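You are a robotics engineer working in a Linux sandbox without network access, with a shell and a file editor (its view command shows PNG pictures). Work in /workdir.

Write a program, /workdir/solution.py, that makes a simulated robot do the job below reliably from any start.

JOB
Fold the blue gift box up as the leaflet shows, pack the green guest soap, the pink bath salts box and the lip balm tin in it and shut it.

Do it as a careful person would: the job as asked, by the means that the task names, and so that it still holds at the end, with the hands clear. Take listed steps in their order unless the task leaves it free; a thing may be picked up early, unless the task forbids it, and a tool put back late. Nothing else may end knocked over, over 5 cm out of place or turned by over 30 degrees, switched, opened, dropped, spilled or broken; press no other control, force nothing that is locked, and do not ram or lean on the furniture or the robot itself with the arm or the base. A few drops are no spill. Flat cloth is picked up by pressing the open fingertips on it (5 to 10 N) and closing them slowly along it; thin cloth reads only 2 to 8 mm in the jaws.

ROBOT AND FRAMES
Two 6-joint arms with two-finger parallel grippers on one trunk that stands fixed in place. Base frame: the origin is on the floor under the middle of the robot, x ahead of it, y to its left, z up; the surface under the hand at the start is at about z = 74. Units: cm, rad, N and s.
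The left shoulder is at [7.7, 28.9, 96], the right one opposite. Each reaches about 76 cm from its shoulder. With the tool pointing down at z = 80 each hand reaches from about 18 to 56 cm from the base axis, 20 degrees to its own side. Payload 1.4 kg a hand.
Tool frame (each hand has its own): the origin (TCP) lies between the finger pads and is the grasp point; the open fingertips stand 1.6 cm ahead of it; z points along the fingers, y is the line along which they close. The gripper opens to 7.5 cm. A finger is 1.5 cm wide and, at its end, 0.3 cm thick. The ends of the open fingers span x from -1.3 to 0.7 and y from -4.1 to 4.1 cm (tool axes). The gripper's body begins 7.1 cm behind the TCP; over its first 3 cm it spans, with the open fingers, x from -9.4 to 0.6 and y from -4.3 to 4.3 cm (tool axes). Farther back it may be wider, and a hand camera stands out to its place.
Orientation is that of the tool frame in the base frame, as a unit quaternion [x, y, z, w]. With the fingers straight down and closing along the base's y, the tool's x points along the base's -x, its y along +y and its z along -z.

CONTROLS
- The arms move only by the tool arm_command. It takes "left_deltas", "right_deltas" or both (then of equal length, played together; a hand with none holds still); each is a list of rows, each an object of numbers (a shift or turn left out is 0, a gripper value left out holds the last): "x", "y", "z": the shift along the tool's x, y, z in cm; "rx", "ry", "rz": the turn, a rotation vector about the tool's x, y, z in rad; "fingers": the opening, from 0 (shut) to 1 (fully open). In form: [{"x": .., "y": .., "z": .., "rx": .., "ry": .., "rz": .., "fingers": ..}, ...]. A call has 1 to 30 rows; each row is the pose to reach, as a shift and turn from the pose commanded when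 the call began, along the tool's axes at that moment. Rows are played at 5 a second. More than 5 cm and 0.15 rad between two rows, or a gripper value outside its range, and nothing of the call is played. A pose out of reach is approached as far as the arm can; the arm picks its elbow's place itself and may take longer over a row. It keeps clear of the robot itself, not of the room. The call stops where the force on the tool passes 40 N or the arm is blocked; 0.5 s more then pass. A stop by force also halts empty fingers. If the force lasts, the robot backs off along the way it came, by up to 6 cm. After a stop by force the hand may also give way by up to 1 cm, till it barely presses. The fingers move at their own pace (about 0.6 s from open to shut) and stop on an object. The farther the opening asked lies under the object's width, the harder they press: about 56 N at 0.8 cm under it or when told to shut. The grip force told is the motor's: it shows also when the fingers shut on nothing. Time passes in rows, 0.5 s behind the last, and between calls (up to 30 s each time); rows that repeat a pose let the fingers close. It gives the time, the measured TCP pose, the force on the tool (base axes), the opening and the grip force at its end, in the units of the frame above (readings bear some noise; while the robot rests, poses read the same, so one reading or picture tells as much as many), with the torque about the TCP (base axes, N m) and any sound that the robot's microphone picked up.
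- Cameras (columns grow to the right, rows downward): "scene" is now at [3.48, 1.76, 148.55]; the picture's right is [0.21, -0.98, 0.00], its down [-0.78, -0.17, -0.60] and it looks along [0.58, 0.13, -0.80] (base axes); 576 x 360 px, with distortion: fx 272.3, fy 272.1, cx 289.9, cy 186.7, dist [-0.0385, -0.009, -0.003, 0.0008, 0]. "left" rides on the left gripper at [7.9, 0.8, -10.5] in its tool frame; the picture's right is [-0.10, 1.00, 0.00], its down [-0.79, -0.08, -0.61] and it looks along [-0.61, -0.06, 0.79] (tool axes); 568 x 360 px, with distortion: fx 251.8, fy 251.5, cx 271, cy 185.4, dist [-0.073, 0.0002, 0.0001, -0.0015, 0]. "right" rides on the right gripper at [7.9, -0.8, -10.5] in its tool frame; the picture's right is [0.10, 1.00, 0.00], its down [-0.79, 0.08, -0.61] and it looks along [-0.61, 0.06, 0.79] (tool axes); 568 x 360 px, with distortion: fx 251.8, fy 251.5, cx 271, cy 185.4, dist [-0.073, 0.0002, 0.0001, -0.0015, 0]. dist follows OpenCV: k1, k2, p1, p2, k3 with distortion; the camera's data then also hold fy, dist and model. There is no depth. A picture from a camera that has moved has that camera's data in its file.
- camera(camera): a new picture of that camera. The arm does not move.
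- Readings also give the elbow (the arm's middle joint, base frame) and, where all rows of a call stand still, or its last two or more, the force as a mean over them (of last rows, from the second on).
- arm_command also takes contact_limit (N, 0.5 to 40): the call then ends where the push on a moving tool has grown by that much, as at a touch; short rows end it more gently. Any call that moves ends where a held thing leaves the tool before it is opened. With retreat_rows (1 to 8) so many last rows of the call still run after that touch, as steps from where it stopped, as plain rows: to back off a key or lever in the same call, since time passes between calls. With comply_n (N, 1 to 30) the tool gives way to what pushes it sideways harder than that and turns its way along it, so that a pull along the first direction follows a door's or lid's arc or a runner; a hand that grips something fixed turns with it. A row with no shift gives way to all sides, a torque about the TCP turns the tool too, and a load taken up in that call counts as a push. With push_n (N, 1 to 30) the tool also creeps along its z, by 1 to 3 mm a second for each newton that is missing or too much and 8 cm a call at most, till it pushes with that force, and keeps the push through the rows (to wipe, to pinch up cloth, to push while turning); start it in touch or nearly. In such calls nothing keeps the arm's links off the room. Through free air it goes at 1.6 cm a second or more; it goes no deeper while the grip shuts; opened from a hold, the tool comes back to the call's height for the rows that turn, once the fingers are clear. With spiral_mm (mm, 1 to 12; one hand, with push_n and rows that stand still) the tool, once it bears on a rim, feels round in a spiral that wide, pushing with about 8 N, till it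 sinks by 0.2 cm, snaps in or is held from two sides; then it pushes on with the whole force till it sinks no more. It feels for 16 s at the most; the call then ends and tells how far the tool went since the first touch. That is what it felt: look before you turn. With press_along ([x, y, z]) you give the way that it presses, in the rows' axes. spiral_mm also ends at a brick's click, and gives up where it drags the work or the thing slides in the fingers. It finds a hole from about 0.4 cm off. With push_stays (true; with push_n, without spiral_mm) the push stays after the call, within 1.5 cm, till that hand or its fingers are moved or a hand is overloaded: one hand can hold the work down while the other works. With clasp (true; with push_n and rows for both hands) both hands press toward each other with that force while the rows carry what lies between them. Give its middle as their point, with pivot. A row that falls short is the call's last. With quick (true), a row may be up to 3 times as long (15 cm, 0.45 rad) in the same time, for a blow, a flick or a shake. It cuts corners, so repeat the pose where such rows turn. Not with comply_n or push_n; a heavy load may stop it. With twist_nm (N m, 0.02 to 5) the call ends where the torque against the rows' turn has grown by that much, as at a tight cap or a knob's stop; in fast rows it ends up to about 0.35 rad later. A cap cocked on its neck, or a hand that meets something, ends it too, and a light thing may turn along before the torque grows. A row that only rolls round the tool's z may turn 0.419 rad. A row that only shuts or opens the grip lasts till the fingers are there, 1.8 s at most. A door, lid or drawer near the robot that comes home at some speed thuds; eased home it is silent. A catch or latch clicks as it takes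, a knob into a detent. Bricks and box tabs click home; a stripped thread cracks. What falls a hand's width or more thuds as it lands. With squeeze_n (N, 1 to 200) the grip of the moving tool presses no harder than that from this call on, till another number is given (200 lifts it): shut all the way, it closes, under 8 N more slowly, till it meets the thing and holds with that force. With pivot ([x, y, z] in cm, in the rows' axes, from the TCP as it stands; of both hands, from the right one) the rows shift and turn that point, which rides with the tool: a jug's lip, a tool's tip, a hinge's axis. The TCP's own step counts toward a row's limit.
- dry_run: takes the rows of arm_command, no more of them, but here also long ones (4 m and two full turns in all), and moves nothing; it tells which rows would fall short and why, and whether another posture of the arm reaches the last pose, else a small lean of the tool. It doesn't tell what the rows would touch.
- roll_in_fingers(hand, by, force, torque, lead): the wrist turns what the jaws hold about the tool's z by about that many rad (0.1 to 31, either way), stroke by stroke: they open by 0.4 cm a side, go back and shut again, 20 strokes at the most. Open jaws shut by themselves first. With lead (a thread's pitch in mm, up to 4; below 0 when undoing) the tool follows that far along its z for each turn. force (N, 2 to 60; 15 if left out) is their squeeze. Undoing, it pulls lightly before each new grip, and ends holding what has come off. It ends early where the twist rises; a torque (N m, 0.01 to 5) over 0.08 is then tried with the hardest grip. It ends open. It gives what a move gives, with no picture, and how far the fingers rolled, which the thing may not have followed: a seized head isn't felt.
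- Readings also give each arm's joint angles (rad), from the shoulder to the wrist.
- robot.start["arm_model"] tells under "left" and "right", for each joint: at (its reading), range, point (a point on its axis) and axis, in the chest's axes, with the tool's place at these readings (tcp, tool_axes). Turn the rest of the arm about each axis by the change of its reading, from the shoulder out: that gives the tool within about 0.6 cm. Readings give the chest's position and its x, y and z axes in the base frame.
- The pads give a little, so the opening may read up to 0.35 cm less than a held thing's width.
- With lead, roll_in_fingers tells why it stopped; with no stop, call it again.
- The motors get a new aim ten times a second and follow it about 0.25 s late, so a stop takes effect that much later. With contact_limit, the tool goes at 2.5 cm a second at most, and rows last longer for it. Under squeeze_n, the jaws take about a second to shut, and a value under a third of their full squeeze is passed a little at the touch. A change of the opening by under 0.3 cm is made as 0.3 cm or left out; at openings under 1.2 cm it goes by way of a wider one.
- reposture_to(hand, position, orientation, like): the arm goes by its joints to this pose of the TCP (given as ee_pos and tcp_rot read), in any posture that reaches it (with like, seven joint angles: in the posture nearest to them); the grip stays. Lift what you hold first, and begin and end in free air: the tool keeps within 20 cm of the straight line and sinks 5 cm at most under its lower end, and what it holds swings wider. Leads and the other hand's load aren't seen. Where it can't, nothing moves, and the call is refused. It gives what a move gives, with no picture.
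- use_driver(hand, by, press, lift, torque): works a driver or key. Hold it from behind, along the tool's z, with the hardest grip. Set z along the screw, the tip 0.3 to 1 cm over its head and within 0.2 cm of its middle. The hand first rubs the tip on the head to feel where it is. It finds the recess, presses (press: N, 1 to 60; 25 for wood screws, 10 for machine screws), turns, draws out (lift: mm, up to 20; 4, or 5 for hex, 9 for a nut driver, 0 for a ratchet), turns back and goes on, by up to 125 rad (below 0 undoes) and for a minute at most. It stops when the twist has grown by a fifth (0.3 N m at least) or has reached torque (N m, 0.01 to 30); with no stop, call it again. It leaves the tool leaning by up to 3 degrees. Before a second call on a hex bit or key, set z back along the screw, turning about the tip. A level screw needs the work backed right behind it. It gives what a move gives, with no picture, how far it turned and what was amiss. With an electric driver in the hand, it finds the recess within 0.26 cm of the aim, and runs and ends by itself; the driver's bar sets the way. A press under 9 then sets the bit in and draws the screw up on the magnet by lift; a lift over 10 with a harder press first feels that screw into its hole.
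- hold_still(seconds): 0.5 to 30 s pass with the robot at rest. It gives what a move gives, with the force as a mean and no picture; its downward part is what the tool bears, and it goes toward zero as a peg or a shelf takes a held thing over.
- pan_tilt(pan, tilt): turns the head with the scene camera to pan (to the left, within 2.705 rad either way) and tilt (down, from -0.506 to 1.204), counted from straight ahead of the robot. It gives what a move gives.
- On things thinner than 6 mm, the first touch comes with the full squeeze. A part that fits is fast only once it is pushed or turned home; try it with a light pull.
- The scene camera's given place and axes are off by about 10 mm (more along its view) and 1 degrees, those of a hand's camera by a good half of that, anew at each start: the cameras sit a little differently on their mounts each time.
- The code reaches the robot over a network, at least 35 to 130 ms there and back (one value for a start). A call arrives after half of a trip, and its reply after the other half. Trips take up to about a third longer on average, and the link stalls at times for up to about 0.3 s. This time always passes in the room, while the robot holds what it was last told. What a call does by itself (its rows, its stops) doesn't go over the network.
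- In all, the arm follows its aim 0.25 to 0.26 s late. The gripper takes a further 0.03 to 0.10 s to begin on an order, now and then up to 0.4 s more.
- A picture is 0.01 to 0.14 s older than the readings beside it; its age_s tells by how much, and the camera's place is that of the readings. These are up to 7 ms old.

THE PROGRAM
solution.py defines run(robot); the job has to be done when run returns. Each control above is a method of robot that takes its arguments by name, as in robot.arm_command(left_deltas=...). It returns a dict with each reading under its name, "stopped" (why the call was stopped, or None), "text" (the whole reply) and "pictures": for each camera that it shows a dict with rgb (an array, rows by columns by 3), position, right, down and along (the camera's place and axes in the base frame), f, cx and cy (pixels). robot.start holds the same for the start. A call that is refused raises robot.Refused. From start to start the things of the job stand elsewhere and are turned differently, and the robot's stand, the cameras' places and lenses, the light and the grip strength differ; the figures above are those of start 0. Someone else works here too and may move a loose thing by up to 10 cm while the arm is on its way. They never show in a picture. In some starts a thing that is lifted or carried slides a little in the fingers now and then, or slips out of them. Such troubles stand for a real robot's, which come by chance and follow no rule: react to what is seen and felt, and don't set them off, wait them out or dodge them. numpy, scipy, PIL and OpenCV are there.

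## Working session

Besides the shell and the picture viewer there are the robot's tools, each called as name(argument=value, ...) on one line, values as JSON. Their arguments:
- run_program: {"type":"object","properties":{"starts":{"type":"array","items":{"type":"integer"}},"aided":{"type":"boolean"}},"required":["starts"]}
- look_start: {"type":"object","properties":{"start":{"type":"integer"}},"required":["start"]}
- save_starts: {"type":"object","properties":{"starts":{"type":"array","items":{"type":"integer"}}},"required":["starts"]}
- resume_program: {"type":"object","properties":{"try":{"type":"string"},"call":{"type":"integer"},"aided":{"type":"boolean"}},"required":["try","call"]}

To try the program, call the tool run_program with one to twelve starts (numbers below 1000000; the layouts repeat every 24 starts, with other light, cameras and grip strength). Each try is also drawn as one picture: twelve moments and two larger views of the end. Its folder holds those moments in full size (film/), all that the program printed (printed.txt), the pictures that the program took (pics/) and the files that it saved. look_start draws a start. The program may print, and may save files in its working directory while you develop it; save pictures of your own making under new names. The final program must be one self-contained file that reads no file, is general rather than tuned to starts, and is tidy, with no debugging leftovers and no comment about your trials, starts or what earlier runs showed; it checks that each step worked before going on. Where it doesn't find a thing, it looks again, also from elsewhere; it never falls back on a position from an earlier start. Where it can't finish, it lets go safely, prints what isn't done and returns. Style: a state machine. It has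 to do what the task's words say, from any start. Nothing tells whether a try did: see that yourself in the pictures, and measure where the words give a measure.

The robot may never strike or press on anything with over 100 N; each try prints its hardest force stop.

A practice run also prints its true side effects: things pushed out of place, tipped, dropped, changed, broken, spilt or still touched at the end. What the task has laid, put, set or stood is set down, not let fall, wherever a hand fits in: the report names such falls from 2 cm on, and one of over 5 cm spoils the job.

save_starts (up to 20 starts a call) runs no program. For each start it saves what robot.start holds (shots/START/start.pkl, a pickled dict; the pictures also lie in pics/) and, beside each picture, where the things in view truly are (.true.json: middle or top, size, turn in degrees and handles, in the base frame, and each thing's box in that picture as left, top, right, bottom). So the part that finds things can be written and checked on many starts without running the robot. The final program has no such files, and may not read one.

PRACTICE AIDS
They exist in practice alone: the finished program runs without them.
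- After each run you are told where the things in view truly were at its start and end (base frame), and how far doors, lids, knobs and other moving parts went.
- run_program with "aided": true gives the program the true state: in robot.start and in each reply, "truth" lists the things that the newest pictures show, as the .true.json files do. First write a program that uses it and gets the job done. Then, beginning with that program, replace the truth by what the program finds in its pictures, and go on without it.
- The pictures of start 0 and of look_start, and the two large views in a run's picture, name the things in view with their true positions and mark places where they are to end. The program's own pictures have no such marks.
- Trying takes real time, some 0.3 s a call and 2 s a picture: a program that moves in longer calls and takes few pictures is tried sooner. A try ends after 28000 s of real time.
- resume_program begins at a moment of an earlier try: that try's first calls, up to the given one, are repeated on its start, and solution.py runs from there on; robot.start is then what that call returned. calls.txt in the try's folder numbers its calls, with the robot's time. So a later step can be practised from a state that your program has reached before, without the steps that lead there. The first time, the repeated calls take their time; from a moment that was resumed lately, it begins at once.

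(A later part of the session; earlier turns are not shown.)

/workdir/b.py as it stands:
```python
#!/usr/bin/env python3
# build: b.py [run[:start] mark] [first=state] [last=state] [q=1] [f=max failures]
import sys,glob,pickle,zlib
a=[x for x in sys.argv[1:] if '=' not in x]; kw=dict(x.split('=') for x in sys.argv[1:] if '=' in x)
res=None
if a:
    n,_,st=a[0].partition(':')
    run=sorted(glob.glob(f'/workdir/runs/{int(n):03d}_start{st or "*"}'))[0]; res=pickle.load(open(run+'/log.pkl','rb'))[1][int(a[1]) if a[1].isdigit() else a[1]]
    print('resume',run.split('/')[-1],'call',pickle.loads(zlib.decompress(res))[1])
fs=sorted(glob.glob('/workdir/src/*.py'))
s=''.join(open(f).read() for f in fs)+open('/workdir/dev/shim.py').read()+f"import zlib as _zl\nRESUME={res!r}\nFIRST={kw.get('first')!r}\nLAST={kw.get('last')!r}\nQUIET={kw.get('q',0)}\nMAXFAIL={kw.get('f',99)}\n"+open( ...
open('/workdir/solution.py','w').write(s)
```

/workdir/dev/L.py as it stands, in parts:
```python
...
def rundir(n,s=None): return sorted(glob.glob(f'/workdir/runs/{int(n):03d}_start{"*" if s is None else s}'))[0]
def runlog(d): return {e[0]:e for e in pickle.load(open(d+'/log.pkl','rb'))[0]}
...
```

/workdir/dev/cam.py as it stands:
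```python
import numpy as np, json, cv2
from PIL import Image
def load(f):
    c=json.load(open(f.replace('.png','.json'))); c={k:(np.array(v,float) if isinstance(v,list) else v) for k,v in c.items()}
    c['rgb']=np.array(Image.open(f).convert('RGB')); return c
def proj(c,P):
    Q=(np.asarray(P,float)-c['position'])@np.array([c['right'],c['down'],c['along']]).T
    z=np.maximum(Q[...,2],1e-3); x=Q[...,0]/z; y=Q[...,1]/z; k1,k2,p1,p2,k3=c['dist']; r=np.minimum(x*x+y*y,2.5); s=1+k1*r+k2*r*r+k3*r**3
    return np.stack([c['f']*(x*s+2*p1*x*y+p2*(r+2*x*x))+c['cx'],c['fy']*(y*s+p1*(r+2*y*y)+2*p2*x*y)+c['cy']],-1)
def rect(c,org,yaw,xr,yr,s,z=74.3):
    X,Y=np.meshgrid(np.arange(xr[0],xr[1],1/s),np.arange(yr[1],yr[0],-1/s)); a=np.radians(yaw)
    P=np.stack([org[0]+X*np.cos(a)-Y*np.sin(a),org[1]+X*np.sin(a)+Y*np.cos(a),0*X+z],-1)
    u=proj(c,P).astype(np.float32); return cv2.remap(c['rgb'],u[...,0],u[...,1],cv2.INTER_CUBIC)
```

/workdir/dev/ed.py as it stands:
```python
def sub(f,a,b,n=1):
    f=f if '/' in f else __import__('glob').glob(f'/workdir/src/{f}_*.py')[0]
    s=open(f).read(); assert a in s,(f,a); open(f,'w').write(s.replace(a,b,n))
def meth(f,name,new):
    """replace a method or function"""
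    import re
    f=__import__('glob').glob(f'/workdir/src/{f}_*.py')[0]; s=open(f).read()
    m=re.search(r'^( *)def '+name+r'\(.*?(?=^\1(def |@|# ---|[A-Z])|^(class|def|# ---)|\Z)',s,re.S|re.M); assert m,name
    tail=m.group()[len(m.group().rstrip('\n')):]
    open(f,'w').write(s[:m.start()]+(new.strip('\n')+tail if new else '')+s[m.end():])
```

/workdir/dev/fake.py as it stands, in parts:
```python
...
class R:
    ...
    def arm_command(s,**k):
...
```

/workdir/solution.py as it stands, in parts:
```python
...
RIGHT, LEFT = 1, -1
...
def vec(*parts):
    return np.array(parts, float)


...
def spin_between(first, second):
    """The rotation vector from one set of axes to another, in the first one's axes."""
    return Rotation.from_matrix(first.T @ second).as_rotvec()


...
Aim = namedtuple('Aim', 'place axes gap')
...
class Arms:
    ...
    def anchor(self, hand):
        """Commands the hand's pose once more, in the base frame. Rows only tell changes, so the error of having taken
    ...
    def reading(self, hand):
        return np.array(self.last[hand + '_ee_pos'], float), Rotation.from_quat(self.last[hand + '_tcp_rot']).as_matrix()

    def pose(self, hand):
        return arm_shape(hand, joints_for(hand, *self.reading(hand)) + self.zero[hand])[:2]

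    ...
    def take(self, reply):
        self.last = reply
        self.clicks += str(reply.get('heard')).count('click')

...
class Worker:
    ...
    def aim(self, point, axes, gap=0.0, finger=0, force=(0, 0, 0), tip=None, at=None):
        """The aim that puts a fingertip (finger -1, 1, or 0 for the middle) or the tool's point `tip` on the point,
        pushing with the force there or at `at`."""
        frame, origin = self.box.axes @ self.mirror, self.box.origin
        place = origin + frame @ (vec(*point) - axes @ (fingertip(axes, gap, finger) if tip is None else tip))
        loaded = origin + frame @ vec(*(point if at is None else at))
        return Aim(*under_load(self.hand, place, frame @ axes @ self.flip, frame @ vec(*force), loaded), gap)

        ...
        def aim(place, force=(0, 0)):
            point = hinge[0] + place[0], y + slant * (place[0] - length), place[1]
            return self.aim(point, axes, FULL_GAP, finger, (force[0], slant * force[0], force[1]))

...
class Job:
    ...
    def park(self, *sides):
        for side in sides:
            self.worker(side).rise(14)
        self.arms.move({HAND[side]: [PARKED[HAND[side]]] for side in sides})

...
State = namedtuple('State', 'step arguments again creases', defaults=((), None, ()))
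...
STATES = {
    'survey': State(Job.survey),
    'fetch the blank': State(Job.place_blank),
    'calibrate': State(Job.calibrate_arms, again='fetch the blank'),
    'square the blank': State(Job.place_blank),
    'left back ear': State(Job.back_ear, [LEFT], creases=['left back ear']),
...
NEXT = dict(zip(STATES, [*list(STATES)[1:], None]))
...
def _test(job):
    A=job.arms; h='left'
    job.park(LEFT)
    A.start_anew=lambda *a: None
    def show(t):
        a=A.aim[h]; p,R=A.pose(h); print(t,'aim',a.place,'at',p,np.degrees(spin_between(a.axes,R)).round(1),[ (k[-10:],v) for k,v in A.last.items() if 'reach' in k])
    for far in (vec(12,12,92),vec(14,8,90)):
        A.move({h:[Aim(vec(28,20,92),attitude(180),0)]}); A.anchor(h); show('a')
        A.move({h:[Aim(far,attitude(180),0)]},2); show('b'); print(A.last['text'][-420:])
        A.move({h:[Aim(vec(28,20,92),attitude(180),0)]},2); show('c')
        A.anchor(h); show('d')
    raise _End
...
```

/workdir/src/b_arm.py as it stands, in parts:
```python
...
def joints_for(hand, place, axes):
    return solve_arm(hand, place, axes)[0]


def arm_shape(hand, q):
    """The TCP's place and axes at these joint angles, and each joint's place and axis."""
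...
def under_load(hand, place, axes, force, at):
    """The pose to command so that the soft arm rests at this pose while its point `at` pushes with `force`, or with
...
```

resume_program(try="runs/078_start64", call=57, aided=true)

```text
start 64: the program ran to its end; ended at 126 s after 13 calls; force stops 0; side effects: none; picture: runs/085_start64/film.png
truly, at the start (base frame, cm): blue gift box middle [39.6, 23.4, 74.1], turned -70.0 degrees; green guest soap middle [47.0, -25.7, 75.4], turned -144.0 degrees; blue gift box inside top [39.9, 23.5, 74.3], turned -70.0 degrees; pink bath salts box middle [42.4, -19.4, 75.4], turned -144.0 degrees; lip balm tin middle [37.8, -13.0, 75.3], turned -144.0 degrees; wooden gift tray middle [42.4, -19.4, 74.5], turned -144.0 degrees; blue gift box front wall middle [31.1, 20.3, 74.1], turned to 0.0 degrees (shut 90.0, open 0.0); blue gift box right front ear middle [35.4, 8.9, 74.1], turned to -0.0 degrees (shut 90.0, open 0.0); blue gift box right outer wall middle [44.1, 11.2, 74.1], turned to -0.0 degrees (shut 90.0, open 0.0); blue gift box left front ear middle [27.0, 31.7, 74.1], turned to -0.0 degrees (shut 90.0, open 0.0); blue gift box right inner wall middle [46.5, 4.7, 74.1], turned to 0.0 degrees (shut 90.0, open 0.0); blue gift box right wall top middle [45.3, 7.9, 74.1], turned to 0.0 degrees (shut 90.0, open 0.0); blue gift box left outer wall middle [35.0, 35.6, 74.1], turned to -0.0 degrees (shut 90.0, open 0.0); blue gift box back wall middle [48.1, 26.5, 74.1], turned to -0.0 degrees (shut 90.0, open 0.0); blue gift box right back ear middle [52.1, 15.1, 74.1], turned to 0.0 degrees (shut 90.0, open 0.0); blue gift box left wall top middle [33.8, 38.8, 74.1], turned to 0.0 degrees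 (shut 90.0, open 0.0)
truly, at the end (base frame, cm): blue gift box middle [42.5, 19.3, 74.2], turned -89.0 degrees; green guest soap middle [47.0, -25.7, 75.4], turned -144.0 degrees; blue gift box inside top [42.9, 19.3, 74.3], turned -89.0 degrees; pink bath salts box middle [42.4, -19.4, 75.4], turned -144.0 degrees; lip balm tin middle [37.8, -13.0, 75.3], turned -144.0 degrees; blue gift box front wall middle [33.5, 19.1, 74.2], turned to 0.1 degrees (shut 90.0, open 0.0); blue gift box left front ear middle [33.5, 31.3, 74.2], turned to 0.1 degrees (shut 90.0, open 0.0); blue gift box right front ear middle [33.7, 7.0, 74.2], turned to 0.0 degrees (shut 90.0, open 0.0); blue gift box left outer wall middle [42.4, 32.3, 74.1], turned to -0.0 degrees (shut 90.0, open 0.0); blue gift box right outer wall middle [42.7, 6.3, 74.1], turned to -0.0 degrees (shut 90.0, open 0.0); blue gift box left wall top middle [42.3, 35.7, 74.2], turned to 0.6 degrees (shut 90.0, open 0.0); blue gift box right wall top middle [42.7, 2.8, 74.2], turned to 0.9 degrees (shut 90.0, open 0.0); blue gift box back wall middle [51.6, 19.4, 74.2], turned to 0.0 degrees (shut 90.0, open 0.0); blue gift box left inner wall middle [42.3, 39.2, 74.2], turned to 0.0 degrees (shut 90.0, open 0.0); blue gift box right inner wall middle [42.7, -0.7, 74.2], turned to -0.0 degrees (shut 90.0, open 0.0); blue gift box left back ear middle [51.3, 31.5, 74.2], turned to 0.0 degrees (shut 90.0, open 0.0)
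truly, parts that move: blue gift box front wall turns from 90 (shut) to 0 (open) degrees: 0 at the start, 0 to 0.1 on the way, 0.1 at the end; blue gift box right front ear turns from 90 (shut) to 0 (open) degrees: -0 at the start, -0 to -0 on the way, 0 at the end; blue gift box right outer wall turns from 90 (shut) to 0 (open) degrees: -0 at the start, -0 to -0 on the way, -0 at the end; blue gift box left front ear turns from 90 (shut) to 0 (open) degrees: -0 at the start, -0 to 0.1 on the way, 0.1 at the end; blue gift box right inner wall turns from 90 (shut) to 0 (open) degrees: 0 at the start, 0 to 0 on the way, -0 at the end; blue gift box right wall top turns from 90 (shut) to 0 (open) degrees: 0 at the start, 0 to 0.9 on the way, 0.9 at the end; blue gift box left outer wall turns from 90 (shut) to 0 (open) degrees: -0 at the start, -0 to -0 on the way, -0 at the end; blue gift box back wall turns from 90 (shut) to 0 (open) degrees: -0 at the start, -0 to -0 on the way, 0 at the end
a aim [28. 20. 92.] at [28.07 19.86 91.9 ] [ 0.5  0.1 -0.2] []
b aim [12. 12. 92.] at [11.91 12.09 92.15] [ 0.2  0.4 -0.2] []
3]
right_wrist_force: [0.1, -0.5, 0.0]
right_ft_torque: [-0.01, -0.02, 0.0]
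right_finger_gap: 0.0
right_gripper_force: 40.0
right_joint angles: [-0.175, -0.18, 0.0, 1.986, 1.33, 1.573, -0.171]
right_elbow: [3.3, -29.48, 122.0]
left joints allow a turn about the tool's z of: [3.316, -1.047]
chest position: [0.01, -0.01, 96.01]
chest axes: [[1.0, 0.0, 0.0], [0.0, 1.0, 0.0], [0.0, 0.0, 1.0]]
head pan, tilt: [0.201, 1.1]
c aim [28. 20. 92.] at [28.06 19.98 91.84] [ 0.3  0.2 -0.2] []
d aim [28. 20. 92.] at [28.03 19.97 91.86] [ 0.3  0.2 -0.1] []
a aim [28. 20. 92.] at [28.03 19.97 91.86] [ 0.3  0.2 -0.1] []
b aim [14.  8. 90.] at [13.92  8.04 89.73] [-0.1  0.5 -0.1] []
.004]
right_wrist_force: [0.5, 0.1, 0.1]
right_ft_torque: [0.01, 0.02, 0.0]
right_finger_gap: 0.0
right_gripper_force: 40.3
right_joint angles: [-0.175, -0.18, 0.0, 1.984, 1.33, 1.573, -0.171]
right_elbow: [3.3, -29.48, 122.0]
left joints allow a turn about the tool's z of: [3.142, -1.047]
chest position: [0.01, -0.01, 96.01]
chest axes: [[1.0, 0.0, 0.0], [0.0, 1.0, 0.0], [0.0, 0.0, 1.0]]
head pan, tilt: [0.201, 1.1]
c aim [28. 20. 92.] at [27.86 19.92 91.93] [0.  0.2 0.2] []
d aim [28. 20. 92.] at [28.04 20.02 91.89] [0.  0.3 0.1] []
```

```bash
cd /workdir; sed -i 's/for far in (vec(12,12,92),vec(14,8,90)):/for far in (vec(8,2,92),vec(16,-2,88)):/; s/vec(28,20,92),attitude(180)/vec(30,16,92),attitude(-60,10)/g; s/Aim(far,attitude(180),0)/Aim(far,attitude(-60,10),0)/; s/; print(A.last\[.text.\]\[-420:\])//' solution.py; tail -14 solution.py
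```

```text
        _save(); open('notes.txt', 'w').write('\n'.join(_LINES) + '\n')
def _test(job):
    A=job.arms; h='left'
    job.park(LEFT)
    A.start_anew=lambda *a: None
    def show(t):
        a=A.aim[h]; p,R=A.pose(h); print(t,'aim',a.place,'at',p,np.degrees(spin_between(a.axes,R)).round(1),[ (k[-10:],v) for k,v in A.last.items() if 'reach' in k])
    for far in (vec(8,2,92),vec(16,-2,88)):
        A.move({h:[Aim(vec(30,16,92),attitude(-60,10),0)]}); A.anchor(h); show('a')
        A.move({h:[Aim(far,attitude(-60,10),0)]},2); show('b')
        A.move({h:[Aim(vec(30,16,92),attitude(-60,10),0)]},2); show('c')
        A.anchor(h); show('d')
    raise _End
STATES['test']=State(_test); NEXT['test']=None
```

resume_program(try="runs/078_start64", call=57, aided=true)

```text
start 64: the program ran to its end; ended at 213 s after 90 calls; force stops 0; side effects: none; picture: runs/086_start64/film.png
truly, at the start (base frame, cm): blue gift box middle [39.6, 23.4, 74.1], turned -70.0 degrees; green guest soap middle [47.0, -25.7, 75.4], turned -144.0 degrees; blue gift box inside top [39.9, 23.5, 74.3], turned -70.0 degrees; pink bath salts box middle [42.4, -19.4, 75.4], turned -144.0 degrees; lip balm tin middle [37.8, -13.0, 75.3], turned -144.0 degrees; wooden gift tray middle [42.4, -19.4, 74.5], turned -144.0 degrees; blue gift box front wall middle [31.1, 20.3, 74.1], turned to 0.0 degrees (shut 90.0, open 0.0); blue gift box right front ear middle [35.4, 8.9, 74.1], turned to -0.0 degrees (shut 90.0, open 0.0); blue gift box right outer wall middle [44.1, 11.2, 74.1], turned to -0.0 degrees (shut 90.0, open 0.0); blue gift box left front ear middle [27.0, 31.7, 74.1], turned to -0.0 degrees (shut 90.0, open 0.0); blue gift box right inner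 wall middle [46.5, 4.7, 74.1], turned to 0.0 degrees (shut 90.0, open 0.0); blue gift box right wall top middle [45.3, 7.9, 74.1], turned to 0.0 degrees (shut 90.0, open 0.0); blue gift box left outer wall middle [35.0, 35.6, 74.1], turned to -0.0 degrees (shut 90.0, open 0.0); blue gift box back wall middle [48.1, 26.5, 74.1], turned to -0.0 degrees (shut 90.0, open 0.0); blue gift box right back ear middle [52.1, 15.1, 74.1], turned to 0.0 degrees (shut 90.0, open 0.0); blue gift box left wall top middle [33.8, 38.8, 74.1], turned to 0.0 degrees (shut 90.0, open 0.0)
truly, at the end (base frame, cm): blue gift box middle [42.5, 19.3, 74.2], turned -89.0 degrees; green guest soap middle [47.0, -25.7, 75.4], turned -144.0 degrees; blue gift box inside top [42.9, 19.3, 74.3], turned -89.0 degrees; pink bath salts box middle [42.4, -19.4, 75.4], turned -144.0 degrees; lip balm tin middle [37.8, -13.0, 75.3], turned -144.0 degrees; blue gift box left front ear middle [33.5, 31.3, 74.2], turned to 0.1 degrees (shut 90.0, open 0.0); blue gift box left inner wall middle [42.3, 39.2, 74.2], turned to 0.0 degrees (shut 90.0, open 0.0); blue gift box left wall top middle [42.3, 35.7, 74.2], turned to 0.6 degrees (shut 90.0, open 0.0); blue gift box left outer wall middle [42.4, 32.3, 74.1], turned to -0.0 degrees (shut 90.0, open 0.0); blue gift box front wall middle [33.5, 19.1, 74.2], turned to 0.1 degrees (shut 90.0, open 0.0); wooden gift tray middle [42.4, -19.4, 74.5], turned -144.0 degrees; blue gift box left back ear middle [51.3, 31.5, 74.2], turned to 0.0 degrees (shut 90.0, open 0.0); blue gift box back wall middle [51.6, 19.4, 74.2], turned to 0.0 degrees (shut 90.0, open 0.0); blue gift box right front ear middle [33.7, 7.0, 74.2], turned to 0.0 degrees (shut 90.0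, open 0.0); blue gift box left lid wing middle [60.4, 30.5, 74.2], turned to 0.0 degrees (shut 90.0, open 0.0); blue gift box right outer wall middle [42.7, 6.3, 74.1], turned to -0.0 degrees (shut 90.0, open 0.0)
truly, parts that move: blue gift box front wall turns from 90 (shut) to 0 (open) degrees: 0 at the start, 0 to 0.1 on the way, 0.1 at the end; blue gift box right front ear turns from 90 (shut) to 0 (open) degrees: -0 at the start, -0 to -0 on the way, 0 at the end; blue gift box right outer wall turns from 90 (shut) to 0 (open) degrees: -0 at the start, -0 to -0 on the way, -0 at the end; blue gift box left front ear turns from 90 (shut) to 0 (open) degrees: -0 at the start, -0 to 0.1 on the way, 0.1 at the end; blue gift box right inner wall turns from 90 (shut) to 0 (open) degrees: 0 at the start, 0 to 0 on the way, -0 at the end; blue gift box right wall top turns from 90 (shut) to 0 (open) degrees: 0 at the start, 0 to 0.9 on the way, 0.9 at the end; blue gift box left outer wall turns from 90 (shut) to 0 (open) degrees: -0 at the start, -0 to -0 on the way, -0 at the end; blue gift box back wall turns from 90 (shut) to 0 (open) degrees: -0 at the start, -0 to -0 on the way, 0 at the end
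a aim [30. 16. 92.] at [28.04 15.4  92.07] [-0.2 -0.1 26.5] []
test: row 8 steps farther than a row can; nothing moved
79 seen 419 0.0 err(-1.2 0.7 1.9)  (42.5, 19.3, -89.0, 0)
79 recovered err(-1.2 0.7 1.9)   
a aim [30. 16. 92.] at [28.05 15.39 92.06] [-0.1 -0.  26.5] []
test: row 8 steps farther than a row can; nothing moved
101 seen 422 0.0 err(-1.2 0.7 1.9)  
101 recovered err(-1.2 0.7 1.9)   
a aim [30. 16. 92.] at [28.   15.41 91.98] [-0.3 -0.1 26.6] []
test: row 8 steps farther than a row can; nothing moved
123 seen 416 0.0 err(-1.2 0.7 1.9)  
123 recovered err(-1.2 0.7 1.9)   
a aim [30. 16. 92.] at [28.04 15.41 92.04] [-0.2  0.  26.6] []
test: row 8 steps farther than a row can; nothing moved
Not done: test
```

```bash
cd /workdir; ./b.py 78:64 "square the blank" first=test f=0; cat >> solution.py <<'E'
def _test(job):
    A=job.arms; h='left'
    job.park(LEFT); A.anchor(h)
    def raw(d,n):
        p,R=A.reading(h); d=R.T@vec(*d)
        A.take(job.robot.arm_command(left_deltas=[dict(zip('xyz',map(float,d*(i+1)/n))) for i in range(n)]))
        print('raw',A.reading(h)[0],np.degrees(spin_between(R,A.reading(h)[1])).round(1),[ (k[-10:],v) for k,v in A.last.items() if 'reach' in k],A.last['stopped'])
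    print(A.reading(h)[0])
    raw((44,0,0),14); raw((-22,0,0),7); raw((-22,0,0),7)
    A.anchor(h); print(A.reading(h)[0])
    raw((-20,-4,-6),8); raw((10,2,3),4); raw((10,2,3),4)
    raise _End
STATES['test']=State(_test); NEXT['test']=None
E
```

```text
resume 078_start64 call 57
```

resume_program(try="runs/078_start64", call=57, aided=true)

```text
start 64: the program ran to its end; ended at 123 s after 11 calls; force stops 0; side effects: none; picture: runs/087_start64/film.png
truly, at the start (base frame, cm): blue gift box middle [39.6, 23.4, 74.1], turned -70.0 degrees; green guest soap middle [47.0, -25.7, 75.4], turned -144.0 degrees; blue gift box inside top [39.9, 23.5, 74.3], turned -70.0 degrees; pink bath salts box middle [42.4, -19.4, 75.4], turned -144.0 degrees; lip balm tin middle [37.8, -13.0, 75.3], turned -144.0 degrees; wooden gift tray middle [42.4, -19.4, 74.5], turned -144.0 degrees; blue gift box front wall middle [31.1, 20.3, 74.1], turned to 0.0 degrees (shut 90.0, open 0.0); blue gift box right front ear middle [35.4, 8.9, 74.1], turned to -0.0 degrees (shut 90.0, open 0.0); blue gift box right outer wall middle [44.1, 11.2, 74.1], turned to -0.0 degrees (shut 90.0, open 0.0); blue gift box left front ear middle [27.0, 31.7, 74.1], turned to -0.0 degrees (shut 90.0, open 0.0); blue gift box right inner wall middle [46.5, 4.7, 74.1], turned to 0.0 degrees (shut 90.0, open 0.0); blue gift box right wall top middle [45.3, 7.9, 74.1], turned to 0.0 degrees (shut 90.0, open 0.0); blue gift box left outer wall middle [35.0, 35.6, 74.1], turned to -0.0 degrees (shut 90.0, open 0.0); blue gift box back wall middle [48.1, 26.5, 74.1], turned to -0.0 degrees (shut 90.0, open 0.0); blue gift box right back ear middle [52.1, 15.1, 74.1], turned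 to 0.0 degrees (shut 90.0, open 0.0); blue gift box left wall top middle [33.8, 38.8, 74.1], turned to 0.0 degrees (shut 90.0, open 0.0)
truly, at the end (base frame, cm): blue gift box middle [42.5, 19.3, 74.2], turned -89.0 degrees; green guest soap middle [47.0, -25.7, 75.4], turned -144.0 degrees; blue gift box inside top [42.9, 19.3, 74.3], turned -89.0 degrees; pink bath salts box middle [42.4, -19.4, 75.4], turned -144.0 degrees; lip balm tin middle [37.8, -13.0, 75.3], turned -144.0 degrees; blue gift box left front ear middle [33.5, 31.3, 74.2], turned to 0.1 degrees (shut 90.0, open 0.0); blue gift box left inner wall middle [42.3, 39.2, 74.2], turned to 0.0 degrees (shut 90.0, open 0.0); blue gift box left wall top middle [42.3, 35.7, 74.2], turned to 0.6 degrees (shut 90.0, open 0.0); blue gift box left outer wall middle [42.4, 32.3, 74.1], turned to -0.0 degrees (shut 90.0, open 0.0); blue gift box front wall middle [33.5, 19.1, 74.2], turned to 0.1 degrees (shut 90.0, open 0.0); wooden gift tray middle [42.4, -19.4, 74.5], turned -144.0 degrees; blue gift box left back ear middle [51.3, 31.5, 74.2], turned to 0.0 degrees (shut 90.0, open 0.0); blue gift box back wall middle [51.6, 19.4, 74.2], turned to 0.0 degrees (shut 90.0, open 0.0); blue gift box left lid wing middle [60.4, 30.5, 74.2], turned to 0.0 degrees (shut 90.0, open 0.0); blue gift box right front ear middle [33.7, 7.0, 74.2], turned to 0.0 degrees (shut 90.0, open 0.0); blue gift box right outer wall middle [42.7, 6.3, 74.1], turned to -0.0 degrees (shut 90.0, open 0.0)
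truly, parts that move: blue gift box front wall turns from 90 (shut) to 0 (open) degrees: 0 at the start, 0 to 0.1 on the way, 0.1 at the end; blue gift box right front ear turns from 90 (shut) to 0 (open) degrees: -0 at the start, -0 to -0 on the way, 0 at the end; blue gift box right outer wall turns from 90 (shut) to 0 (open) degrees: -0 at the start, -0 to -0 on the way, -0 at the end; blue gift box left front ear turns from 90 (shut) to 0 (open) degrees: -0 at the start, -0 to 0.1 on the way, 0.1 at the end; blue gift box right inner wall turns from 90 (shut) to 0 (open) degrees: 0 at the start, 0 to 0 on the way, -0 at the end; blue gift box right wall top turns from 90 (shut) to 0 (open) degrees: 0 at the start, 0 to 0 on the way, 0 at the end; blue gift box left outer wall turns from 90 (shut) to 0 (open) degrees: -0 at the start, -0 to -0 on the way, -0 at the end; blue gift box back wall turns from 90 (shut) to 0 (open) degrees: -0 at the start, -0 to -0 on the way, 0 at the end
[26.02 40.4  97.94]
62   !! left hand out of reach, approached as fa row 7 (row 7: joint 4 at its end (1 is at the shoulder); short by 1.7 cm and 0.0 rad)
raw [47.9  40.55 97.32] [-1.1 -3.6  0.5] [('he arm can', 'row 7 (row 7: joint 4 at its end (1 is at the shoulder); short by 1.7 cm and 0.0 rad)')] None
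raw [24.46 40.26 99.35] [ 0.9  3.7 -0. ] [] None
64   !! left hand out of reach, approached as fa row 6 (row 6: joint 4 at its end (1 is at the shoulder); short by 3.1 cm and 0.0 rad)
raw [ 8.71 40.52 99.09] [-0.2  0.   0.3] [('he arm can', 'row 6 (row 6: joint 4 at its end (1 is at the shoulder); short by 3.1 cm and 0.0 rad)')] None
[26.15 40.32 97.8 ]
66   !! left hand out of reach, approached as fa row 7 (row 7: the arm would meet the robot's body; short by 2.0 cm and 0.0 rad)
raw [10.41 37.37 93.59] [-0.1  0.7  0.7] [('he arm can', "row 7 (row 7: the arm would meet the robot's body; short by 2.0 cm and 0.0 rad)")] None
raw [20.27 39.32 96.21] [ 0.5 -0.4 -0.5] [] None
raw [30.43 41.24 99.34] [-0.  -0.2  0.1] [] None
```

```bash
cd /workdir; python3 - <<'E'
exec(open('/workdir/dev/L.py').read())
import zlib
d=rundir(83,64); L=runlog(d); M=pickle.load(open(d+'/log.pkl','rb'))[1]; zero=pickle.loads(zlib.decompress(list(M.values())[-1]))[2][3]
n=0
for c,e in L.items():
    r=e[3]
    if 'left_ee_pos' not in r or c%9: continue
    for h in ('left','right'):
        F=np.array(r[h+'_wrist_force']); T=np.array(r[h+'_ft_torque'])
        if np.linalg.norm(F)<6: continue
        p,R=np.array(r[h+'_ee_pos']),Rotation.from_quat(r[h+'_tcp_rot']).as_matrix()
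        a=e[2][h]; ps,Rs=arm_shape(h,joints_for(h,*a[:2])-zero[h])[:2]
        pe,Re=under_load(h,p,R,-F,p+100*np.cross(F,T)/(F@F))
        print(c,h,F,T,'give',(ps-p).round(1),'est err',(pe-ps).round(1),np.degrees(spin_between(Rs,Re)).round(1))
E
```

```text
81 right [-0.6 -0.6 20.5] [ 0.13  0.11 -0.03] give [-4.4 -7.9 -9.6] est err [ 0.3  0.2 -0.2] [-0.3 -1.1 -0.3]
90 right [ 0.  -1.4 20.4] [ 0.09  0.1  -0.01] give [-4.4 -7.9 -9.6] est err [-0.   0.8  0. ] [-1.3 -0.5 -0.6]
117 right [-1.6  0.8 14.1] [ 0.12  0.01 -0.04] give [-3.2 -5.5 -7.5] est err [ 1.  -0.6 -0.6] [ 0.7 -2.6  0.4]
126 left [-5.8 -0.2  9.9] [0.03 0.13 0.03] give [ 1.6 -0.1 -0.3] est err [0.4 0.5 0.3] [-0.3  1.  -0.2]
126 right [-0.1  1.4 14.6] [ 0.11  0.03 -0.01] give [-3.6 -5.3 -7.5] est err [ 0.1 -1.4 -1.2] [ 2.6 -1.   0.6]
135 right [ 1.2 -0.3 15.6] [0.14 0.01 0.  ] give [-3.5 -5.3 -7.6] est err [-1.2 -1.  -1.3] [2.9 0.9 0.2]
144 right [ 0.9  1.4 14.5] [ 0.14  0.05 -0.01] give [-3.4 -5.2 -7.6] est err [-0.7 -1.4 -1.1] [3.3 0.5 0.4]
153 right [-0.5  1.3 15.4] [ 0.09  0.04 -0.01] give [-3.4 -5.2 -7.6] est err [ 0.1 -1.7 -1.3] [ 3.3 -1.2  0.6]
180 left [ 0.2 -0.5 22.8] [-0.13  0.18  0.01] give [-1.6  2.7 -4.5] est err [-0.9  0.  -0.2] [0.1 1.9 0.1]
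189 left [ 0.   1.3 24.1] [-0.13  0.2  -0.02] give [-1.6  2.7 -4.5] est err [-0.9 -0.6 -0.3] [1.2 1.7 0.2]
198 left [-0.4 -0.1 22.2] [-0.12  0.2   0.03] give [-1.6  2.7 -4.5] est err [-0.2 -0.2 -0. ] [0.4 0.6 0.4]
207 left [ 0.   0.4 22.5] [-0.09  0.19 -0.02] give [-1.6  2.6 -4.5] est err [-0.7 -0.4 -0. ] [1.  1.4 0.2]
216 left [-0.9  0.1 22.7] [-0.13  0.18 -0.07] give [-1.6  2.6 -4.5] est err [ 0.1 -0.1 -0. ] [0.  0.1 0.7]
216 right [-0.6 -3.3  5. ] [0.   0.01 0.02] give [-0.7  0.3 -0.9] est err [ 0.3  0.2 -0.1] [-0.5 -1.   0.1]
```

```bash
cd /workdir; python3 - <<'E'
exec(open('/workdir/dev/ed.py').read())
meth('b','start_anew','''
    def start_anew(self, hand, gap):
        """Takes the commanded pose to be the measured one, or to lie as far beyond it as a load bends the arm."""
        force, torque = vec(*self.last[hand + '_wrist_force']), vec(*self.last[hand + '_ft_torque'])
        poses = self.pose(hand), self.reading(hand)
        if np.linalg.norm(force) > 7:
            lever = 100 * np.cross(force, torque) / (force @ force)
            poses = [under_load(hand, place, axes, -force, place + lever) for place, axes in poses]
        self.aim[hand], self.sent[hand], self.lead[hand] = Aim(*poses[0], gap), poses[1], np.zeros(6)
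''')
E
./b.py q=1 f=3; python3 -c "import ast;ast.parse(open('/workdir/solution.py').read())"; cp -r src old/src_ctx10b
```

```text
(no output)
```

run_program(starts=[72,77,78,80,81,82,83,85,86,90,93,94], aided=true)

```text
start 72: the program ran to its end; ended at 939 s after 473 calls; force stops 0; side effects: none; picture: runs/088_start72/film.png
truly, at the start (base frame, cm): blue gift box middle [39.3, 18.3, 74.1], turned -90.0 degrees; green guest soap middle [58.3, -31.9, 75.4], turned -119.0 degrees; blue gift box inside top [39.7, 18.3, 74.3], turned -90.0 degrees; pink bath salts box middle [51.5, -28.1, 75.4], turned -119.0 degrees; lip balm tin middle [44.7, -24.3, 75.3], turned -119.0 degrees; blue gift box right front ear middle [30.4, 6.2, 74.1], turned to -0.0 degrees (shut 90.0, open 0.0); blue gift box right outer wall middle [39.3, 5.3, 74.1], turned to -0.0 degrees (shut 90.0, open 0.0); blue gift box right wall top middle [39.3, 1.8, 74.1], turned to 0.0 degrees (shut 90.0, open 0.0); blue gift box front wall middle [30.3, 18.3, 74.1], turned to 0.0 degrees (shut 90.0, open 0.0); blue gift box right inner wall middle [39.3, -1.6, 74.1], turned to 0.0 degrees (shut 90.0, open 0.0); blue gift box right back ear middle [48.2, 6.2, 74.1], turned to 0.0 degrees (shut 90.0, open 0.0); blue gift box back wall middle [48.4, 18.3, 74.1], turned to -0.0 degrees (shut 90.0, open 0.0); wooden gift tray middle [51.5, -28.1, 74.5], turned -119.0 degrees; blue gift box left front ear middle [30.3, 30.4, 74.1], turned to -0.0 degrees (shut 90.0, open 0.0); blue gift box left outer wall middle [39.3, 31.3, 74.1], turned to -0.0 degrees (shut 90.0, open 0.0); blue gift box right lid wing middle [57.3, 7.3, 74.1], turned to 0.0 degrees (shut 90.0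, open 0.0)
truly, at the end (base frame, cm): blue gift box middle [39.8, 10.6, 74.1], turned -87.0 degrees; green guest soap middle [40.5, 16.4, 75.3], turned -178.0 degrees; blue gift box left wall top middle [39.2, 20.1, 80.5], turned to 81.8 degrees (shut 90.0, open 0.0); blue gift box left front ear middle [35.9, 19.9, 77.2], turned to 89.5 degrees (shut 90.0, open 0.0); blue gift box left outer wall middle [39.2, 20.4, 77.3], turned to 89.6 degrees (shut 90.0, open 0.0); blue gift box left inner wall middle [39.3, 19.7, 77.4], turned to 97.5 degrees (shut 90.0, open 0.0); blue gift box left lid wing middle [39.3, 19.3, 77.9], turned to 90.2 degrees (shut 90.0, open 0.0); blue gift box left back ear middle [42.5, 20.3, 77.1], turned to 89.5 degrees (shut 90.0, open 0.0); wooden gift tray middle [51.5, -28.1, 74.5], turned -119.0 degrees; blue gift box front wall middle [33.9, 10.3, 77.3], turned to 89.2 degrees (shut 90.0, open 0.0); blue gift box tuck flap middle [34.2, 10.3, 77.2], turned to 88.5 degrees (shut 90.0, open 0.0); blue gift box lid middle [39.8, 10.6, 80.2], turned to 91.1 degrees (shut 90.0, open 0.0); blue gift box back wall middle [45.6, 10.9, 77.3], turned to 91.2 degrees (shut 90.0, open 0.0); blue gift box right wall top middle [40.3, 1.1, 80.5], turned to 83.5 degrees (shut 90.0, open 0.0); blue gift box right outer wall middle [40.3, 0.8, 77.3], turned to 89.6 degrees (shut 90.0, open 0.0); blue gift box right inner wall middle [40.3, 1.5, 77.4], turned to 95.8 degrees (shut 90.0, open 0.0)
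truly, parts that move: blue gift box right front ear turns from 90 (shut) to 0 (open) degrees: -0 at the start, -27.9 to 140.5 on the way, 89.5 at the end; blue gift box right outer wall turns from 90 (shut) to 0 (open) degrees: -0 at the start, -0.1 to 90.6 on the way, 89.6 at the end; blue gift box right wall top turns from 90 (shut) to 0 (open) degrees: 0 at the start, -0.4 to 156.9 on the way, 83.5 at the end; blue gift box front wall turns from 90 (shut) to 0 (open) degrees: 0 at the start, 0 to 146.9 on the way, 89.2 at the end; blue gift box right inner wall turns from 90 (shut) to 0 (open) degrees: 0 at the start, 0 to 109.5 on the way, 95.8 at the end; blue gift box right back ear turns from 90 (shut) to 0 (open) degrees: 0 at the start, 0 to 160.2 on the way, 89.5 at the end; blue gift box back wall turns from 90 (shut) to 0 (open) degrees: -0 at the start, -0.2 to 92.3 on the way, 91.2 at the end; blue gift box left front ear turns from 90 (shut) to 0 (open) degrees: -0 at the start, -27.9 to 139.8 on the way, 89.5 at the end
258   STOP stopped in row 4 (right hand): the held thing left the tool; the commanded pose is now the measured one
261   STOP stopped in row 4 (right hand): the held thing left the tool; the commanded pose is now the measured one
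264   STOP stopped in row 3 (right hand): the held thing left the tool; the commanded pose is now the measured one
The box is folded, packed and shut.

start 77: the program ran to its end; ended at 931 s after 474 calls; force stops 0; side effects: none; picture: runs/088_start77/film.png
truly, at the start (base frame, cm): blue gift box middle [45.1, 19.6, 74.1], turned -75.0 degrees; green guest soap middle [52.9, -21.3, 75.4], turned -88.0 degrees; blue gift box inside top [45.5, 19.7, 74.3], turned -75.0 degrees; pink bath salts box middle [45.1, -21.6, 75.4], turned -88.0 degrees; lip balm tin middle [37.3, -21.9, 75.3], turned -88.0 degrees; blue gift box front wall middle [36.4, 17.3, 74.1], turned to 0.0 degrees (shut 90.0, open 0.0); blue gift box right front ear middle [39.5, 5.6, 74.1], turned to -0.0 degrees (shut 90.0, open 0.0); wooden gift tray middle [45.1, -21.6, 74.5], turned -88.0 degrees; blue gift box left front ear middle [33.4, 29.1, 74.1], turned to -0.0 degrees (shut 90.0, open 0.0); blue gift box right outer wall middle [48.4, 7.0, 74.1], turned to -0.0 degrees (shut 90.0, open 0.0); blue gift box right wall top middle [49.3, 3.7, 74.1], turned to 0.0 degrees (shut 90.0, open 0.0); blue gift box right inner wall middle [50.1, 0.3, 74.1], turned to 0.0 degrees (shut 90.0, open 0.0); blue gift box left outer wall middle [41.8, 32.2, 74.1], turned to -0.0 degrees (shut 90.0, open 0.0); blue gift box back wall middle [53.9, 21.9, 74.1], turned to -0.0 degrees (shut 90.0, open 0.0); blue gift box right back ear middle [56.8, 10.1, 74.1], turned to 0.0 degrees (shut 90.0, open 0.0); blue gift box left wall top middle [40.9, 35.6, 74.1], turned to 0.0 degrees (shut 90.0, open 0.0)
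truly, at the end (base frame, cm): blue gift box middle [39.3, 10.4, 74.1], turned -86.0 degrees; blue gift box left wall top middle [38.7, 19.9, 80.5], turned to 86.2 degrees (shut 90.0, open 0.0); blue gift box left front ear middle [35.4, 19.6, 77.2], turned to 89.5 degrees (shut 90.0, open 0.0); blue gift box left outer wall middle [38.7, 20.2, 77.3], turned to 89.6 degrees (shut 90.0, open 0.0); blue gift box left lid wing middle [38.8, 19.0, 77.9], turned to 89.8 degrees (shut 90.0, open 0.0); blue gift box left inner wall middle [38.7, 19.5, 77.4], turned to 93.2 degrees (shut 90.0, open 0.0); blue gift box left back ear middle [41.9, 20.0, 77.1], turned to 89.5 degrees (shut 90.0, open 0.0); wooden gift tray middle [45.1, -21.6, 74.5], turned -88.0 degrees; blue gift box front wall middle [33.3, 10.0, 77.3], turned to 89.2 degrees (shut 90.0, open 0.0); blue gift box lid middle [39.3, 10.4, 80.2], turned to 91.1 degrees (shut 90.0, open 0.0); blue gift box tuck flap middle [33.6, 10.0, 77.2], turned to 88.5 degrees (shut 90.0, open 0.0); blue gift box back wall middle [45.1, 10.7, 77.3], turned to 91.2 degrees (shut 90.0, open 0.0); blue gift box right wall top middle [39.9, 0.8, 80.5], turned to 83.2 degrees (shut 90.0, open 0.0); blue gift box right front ear middle [36.5, 0.7, 77.2], turned to 89.5 degrees (shut 90.0, open 0.0); blue gift box right outer wall middle [39.9, 0.5, 77.3], turned to 89.6 degrees (shut 90.0, open 0.0); blue gift box right inner wall middle [39.8, 1.2, 77.4], turned to 96.1 degrees (shut 90.0, open 0.0)
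truly, parts that move: blue gift box front wall turns from 90 (shut) to 0 (open) degrees: 0 at the start, 0 to 150.7 on the way, 89.2 at the end; blue gift box right front ear turns from 90 (shut) to 0 (open) degrees: -0 at the start, -43.4 to 141.4 on the way, 89.5 at the end; blue gift box left front ear turns from 90 (shut) to 0 (open) degrees: -0 at the start, -43.4 to 141.3 on the way, 89.5 at the end; blue gift box right outer wall turns from 90 (shut) to 0 (open) degrees: -0 at the start, -0 to 90.6 on the way, 89.6 at the end; blue gift box right wall top turns from 90 (shut) to 0 (open) degrees: 0 at the start, -0.2 to 157 on the way, 83.2 at the end; blue gift box right inner wall turns from 90 (shut) to 0 (open) degrees: 0 at the start, 0 to 109.9 on the way, 96.1 at the end; blue gift box left outer wall turns from 90 (shut) to 0 (open) degrees: -0 at the start, -0 to 90.4 on the way, 89.6 at the end; blue gift box back wall turns from 90 (shut) to 0 (open) degrees: -0 at the start, -0.4 to 92.3 on the way, 91.2 at the end
The box is folded, packed and shut.

start 78: the program ran to its end; ended at 941 s after 465 calls; force stops 0; side effects: none; picture: runs/088_start78/film.png
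truly, at the start (base frame, cm): blue gift box middle [46.0, 7.2, 74.1], turned -99.0 degrees; green guest soap middle [59.0, -20.7, 75.4], turned -19.0 degrees; blue gift box inside top [46.4, 7.1, 74.3], turned -99.0 degrees; pink bath salts box middle [56.5, -28.1, 75.4], turned -19.0 degrees; lip balm tin middle [54.0, -35.5, 75.3], turned -19.0 degrees; blue gift box right inner wall middle [42.9, -12.5, 74.1], turned to 0.0 degrees (shut 90.0, open 0.0); blue gift box right wall top middle [43.4, -9.1, 74.1], turned to 0.0 degrees (shut 90.0, open 0.0); blue gift box right front ear middle [35.3, -3.4, 74.1], turned to -0.0 degrees (shut 90.0, open 0.0); blue gift box front wall middle [37.1, 8.6, 74.1], turned to 0.0 degrees (shut 90.0, open 0.0); blue gift box right outer wall middle [44.0, -5.7, 74.1], turned to -0.0 degrees (shut 90.0, open 0.0); blue gift box left front ear middle [39.0, 20.5, 74.1], turned to -0.0 degrees (shut 90.0, open 0.0); wooden gift tray middle [56.5, -28.1, 74.5], turned -19.0 degrees; blue gift box right back ear middle [52.9, -6.2, 74.1], turned to 0.0 degrees (shut 90.0, open 0.0); blue gift box left outer wall middle [48.0, 20.0, 74.1], turned to -0.0 degrees (shut 90.0, open 0.0); blue gift box back wall middle [54.9, 5.8, 74.1], turned to -0.0 degrees (shut 90.0, open 0.0); blue gift box left wall top middle [48.5, 23.5, 74.1], turned to 0.0 degrees (shut 90.0, open 0.0)
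truly, at the end (base frame, cm): blue gift box middle [37.8, 10.0, 74.1], turned -88.0 degrees; green guest soap middle [38.6, 15.7, 75.3], turned 0.0 degrees; blue gift box inside top [38.2, 10.0, 74.3], turned -88.0 degrees; blue gift box left wall top middle [37.6, 19.5, 80.5], turned to 81.5 degrees (shut 90.0, open 0.0); blue gift box left front ear middle [34.2, 19.4, 77.2], turned to 89.5 degrees (shut 90.0, open 0.0); blue gift box left outer wall middle [37.5, 19.8, 77.3], turned to 89.6 degrees (shut 90.0, open 0.0); blue gift box left inner wall middle [37.6, 19.1, 77.5], turned to 97.8 degrees (shut 90.0, open 0.0); blue gift box left lid wing middle [37.6, 18.7, 77.9], turned to 89.1 degrees (shut 90.0, open 0.0); blue gift box left back ear middle [40.8, 19.6, 77.1], turned to 89.5 degrees (shut 90.0, open 0.0); blue gift box front wall middle [31.9, 9.8, 77.3], turned to 89.2 degrees (shut 90.0, open 0.0); blue gift box tuck flap middle [32.2, 9.8, 77.2], turned to 88.5 degrees (shut 90.0, open 0.0); blue gift box lid middle [37.9, 10.0, 80.2], turned to 91.1 degrees (shut 90.0, open 0.0); wooden gift tray middle [56.5, -28.1, 74.5], turned -19.0 degrees; blue gift box right wall top middle [38.1, 0.4, 80.5], turned to 85.0 degrees (shut 90.0, open 0.0); blue gift box back wall middle [43.7, 10.1, 77.3], turned to 91.2 degrees (shut 90.0, open 0.0); blue gift box right front ear middle [34.8, 0.4, 77.2], turned to 89.5 degrees (shut 90.0, open 0.0)
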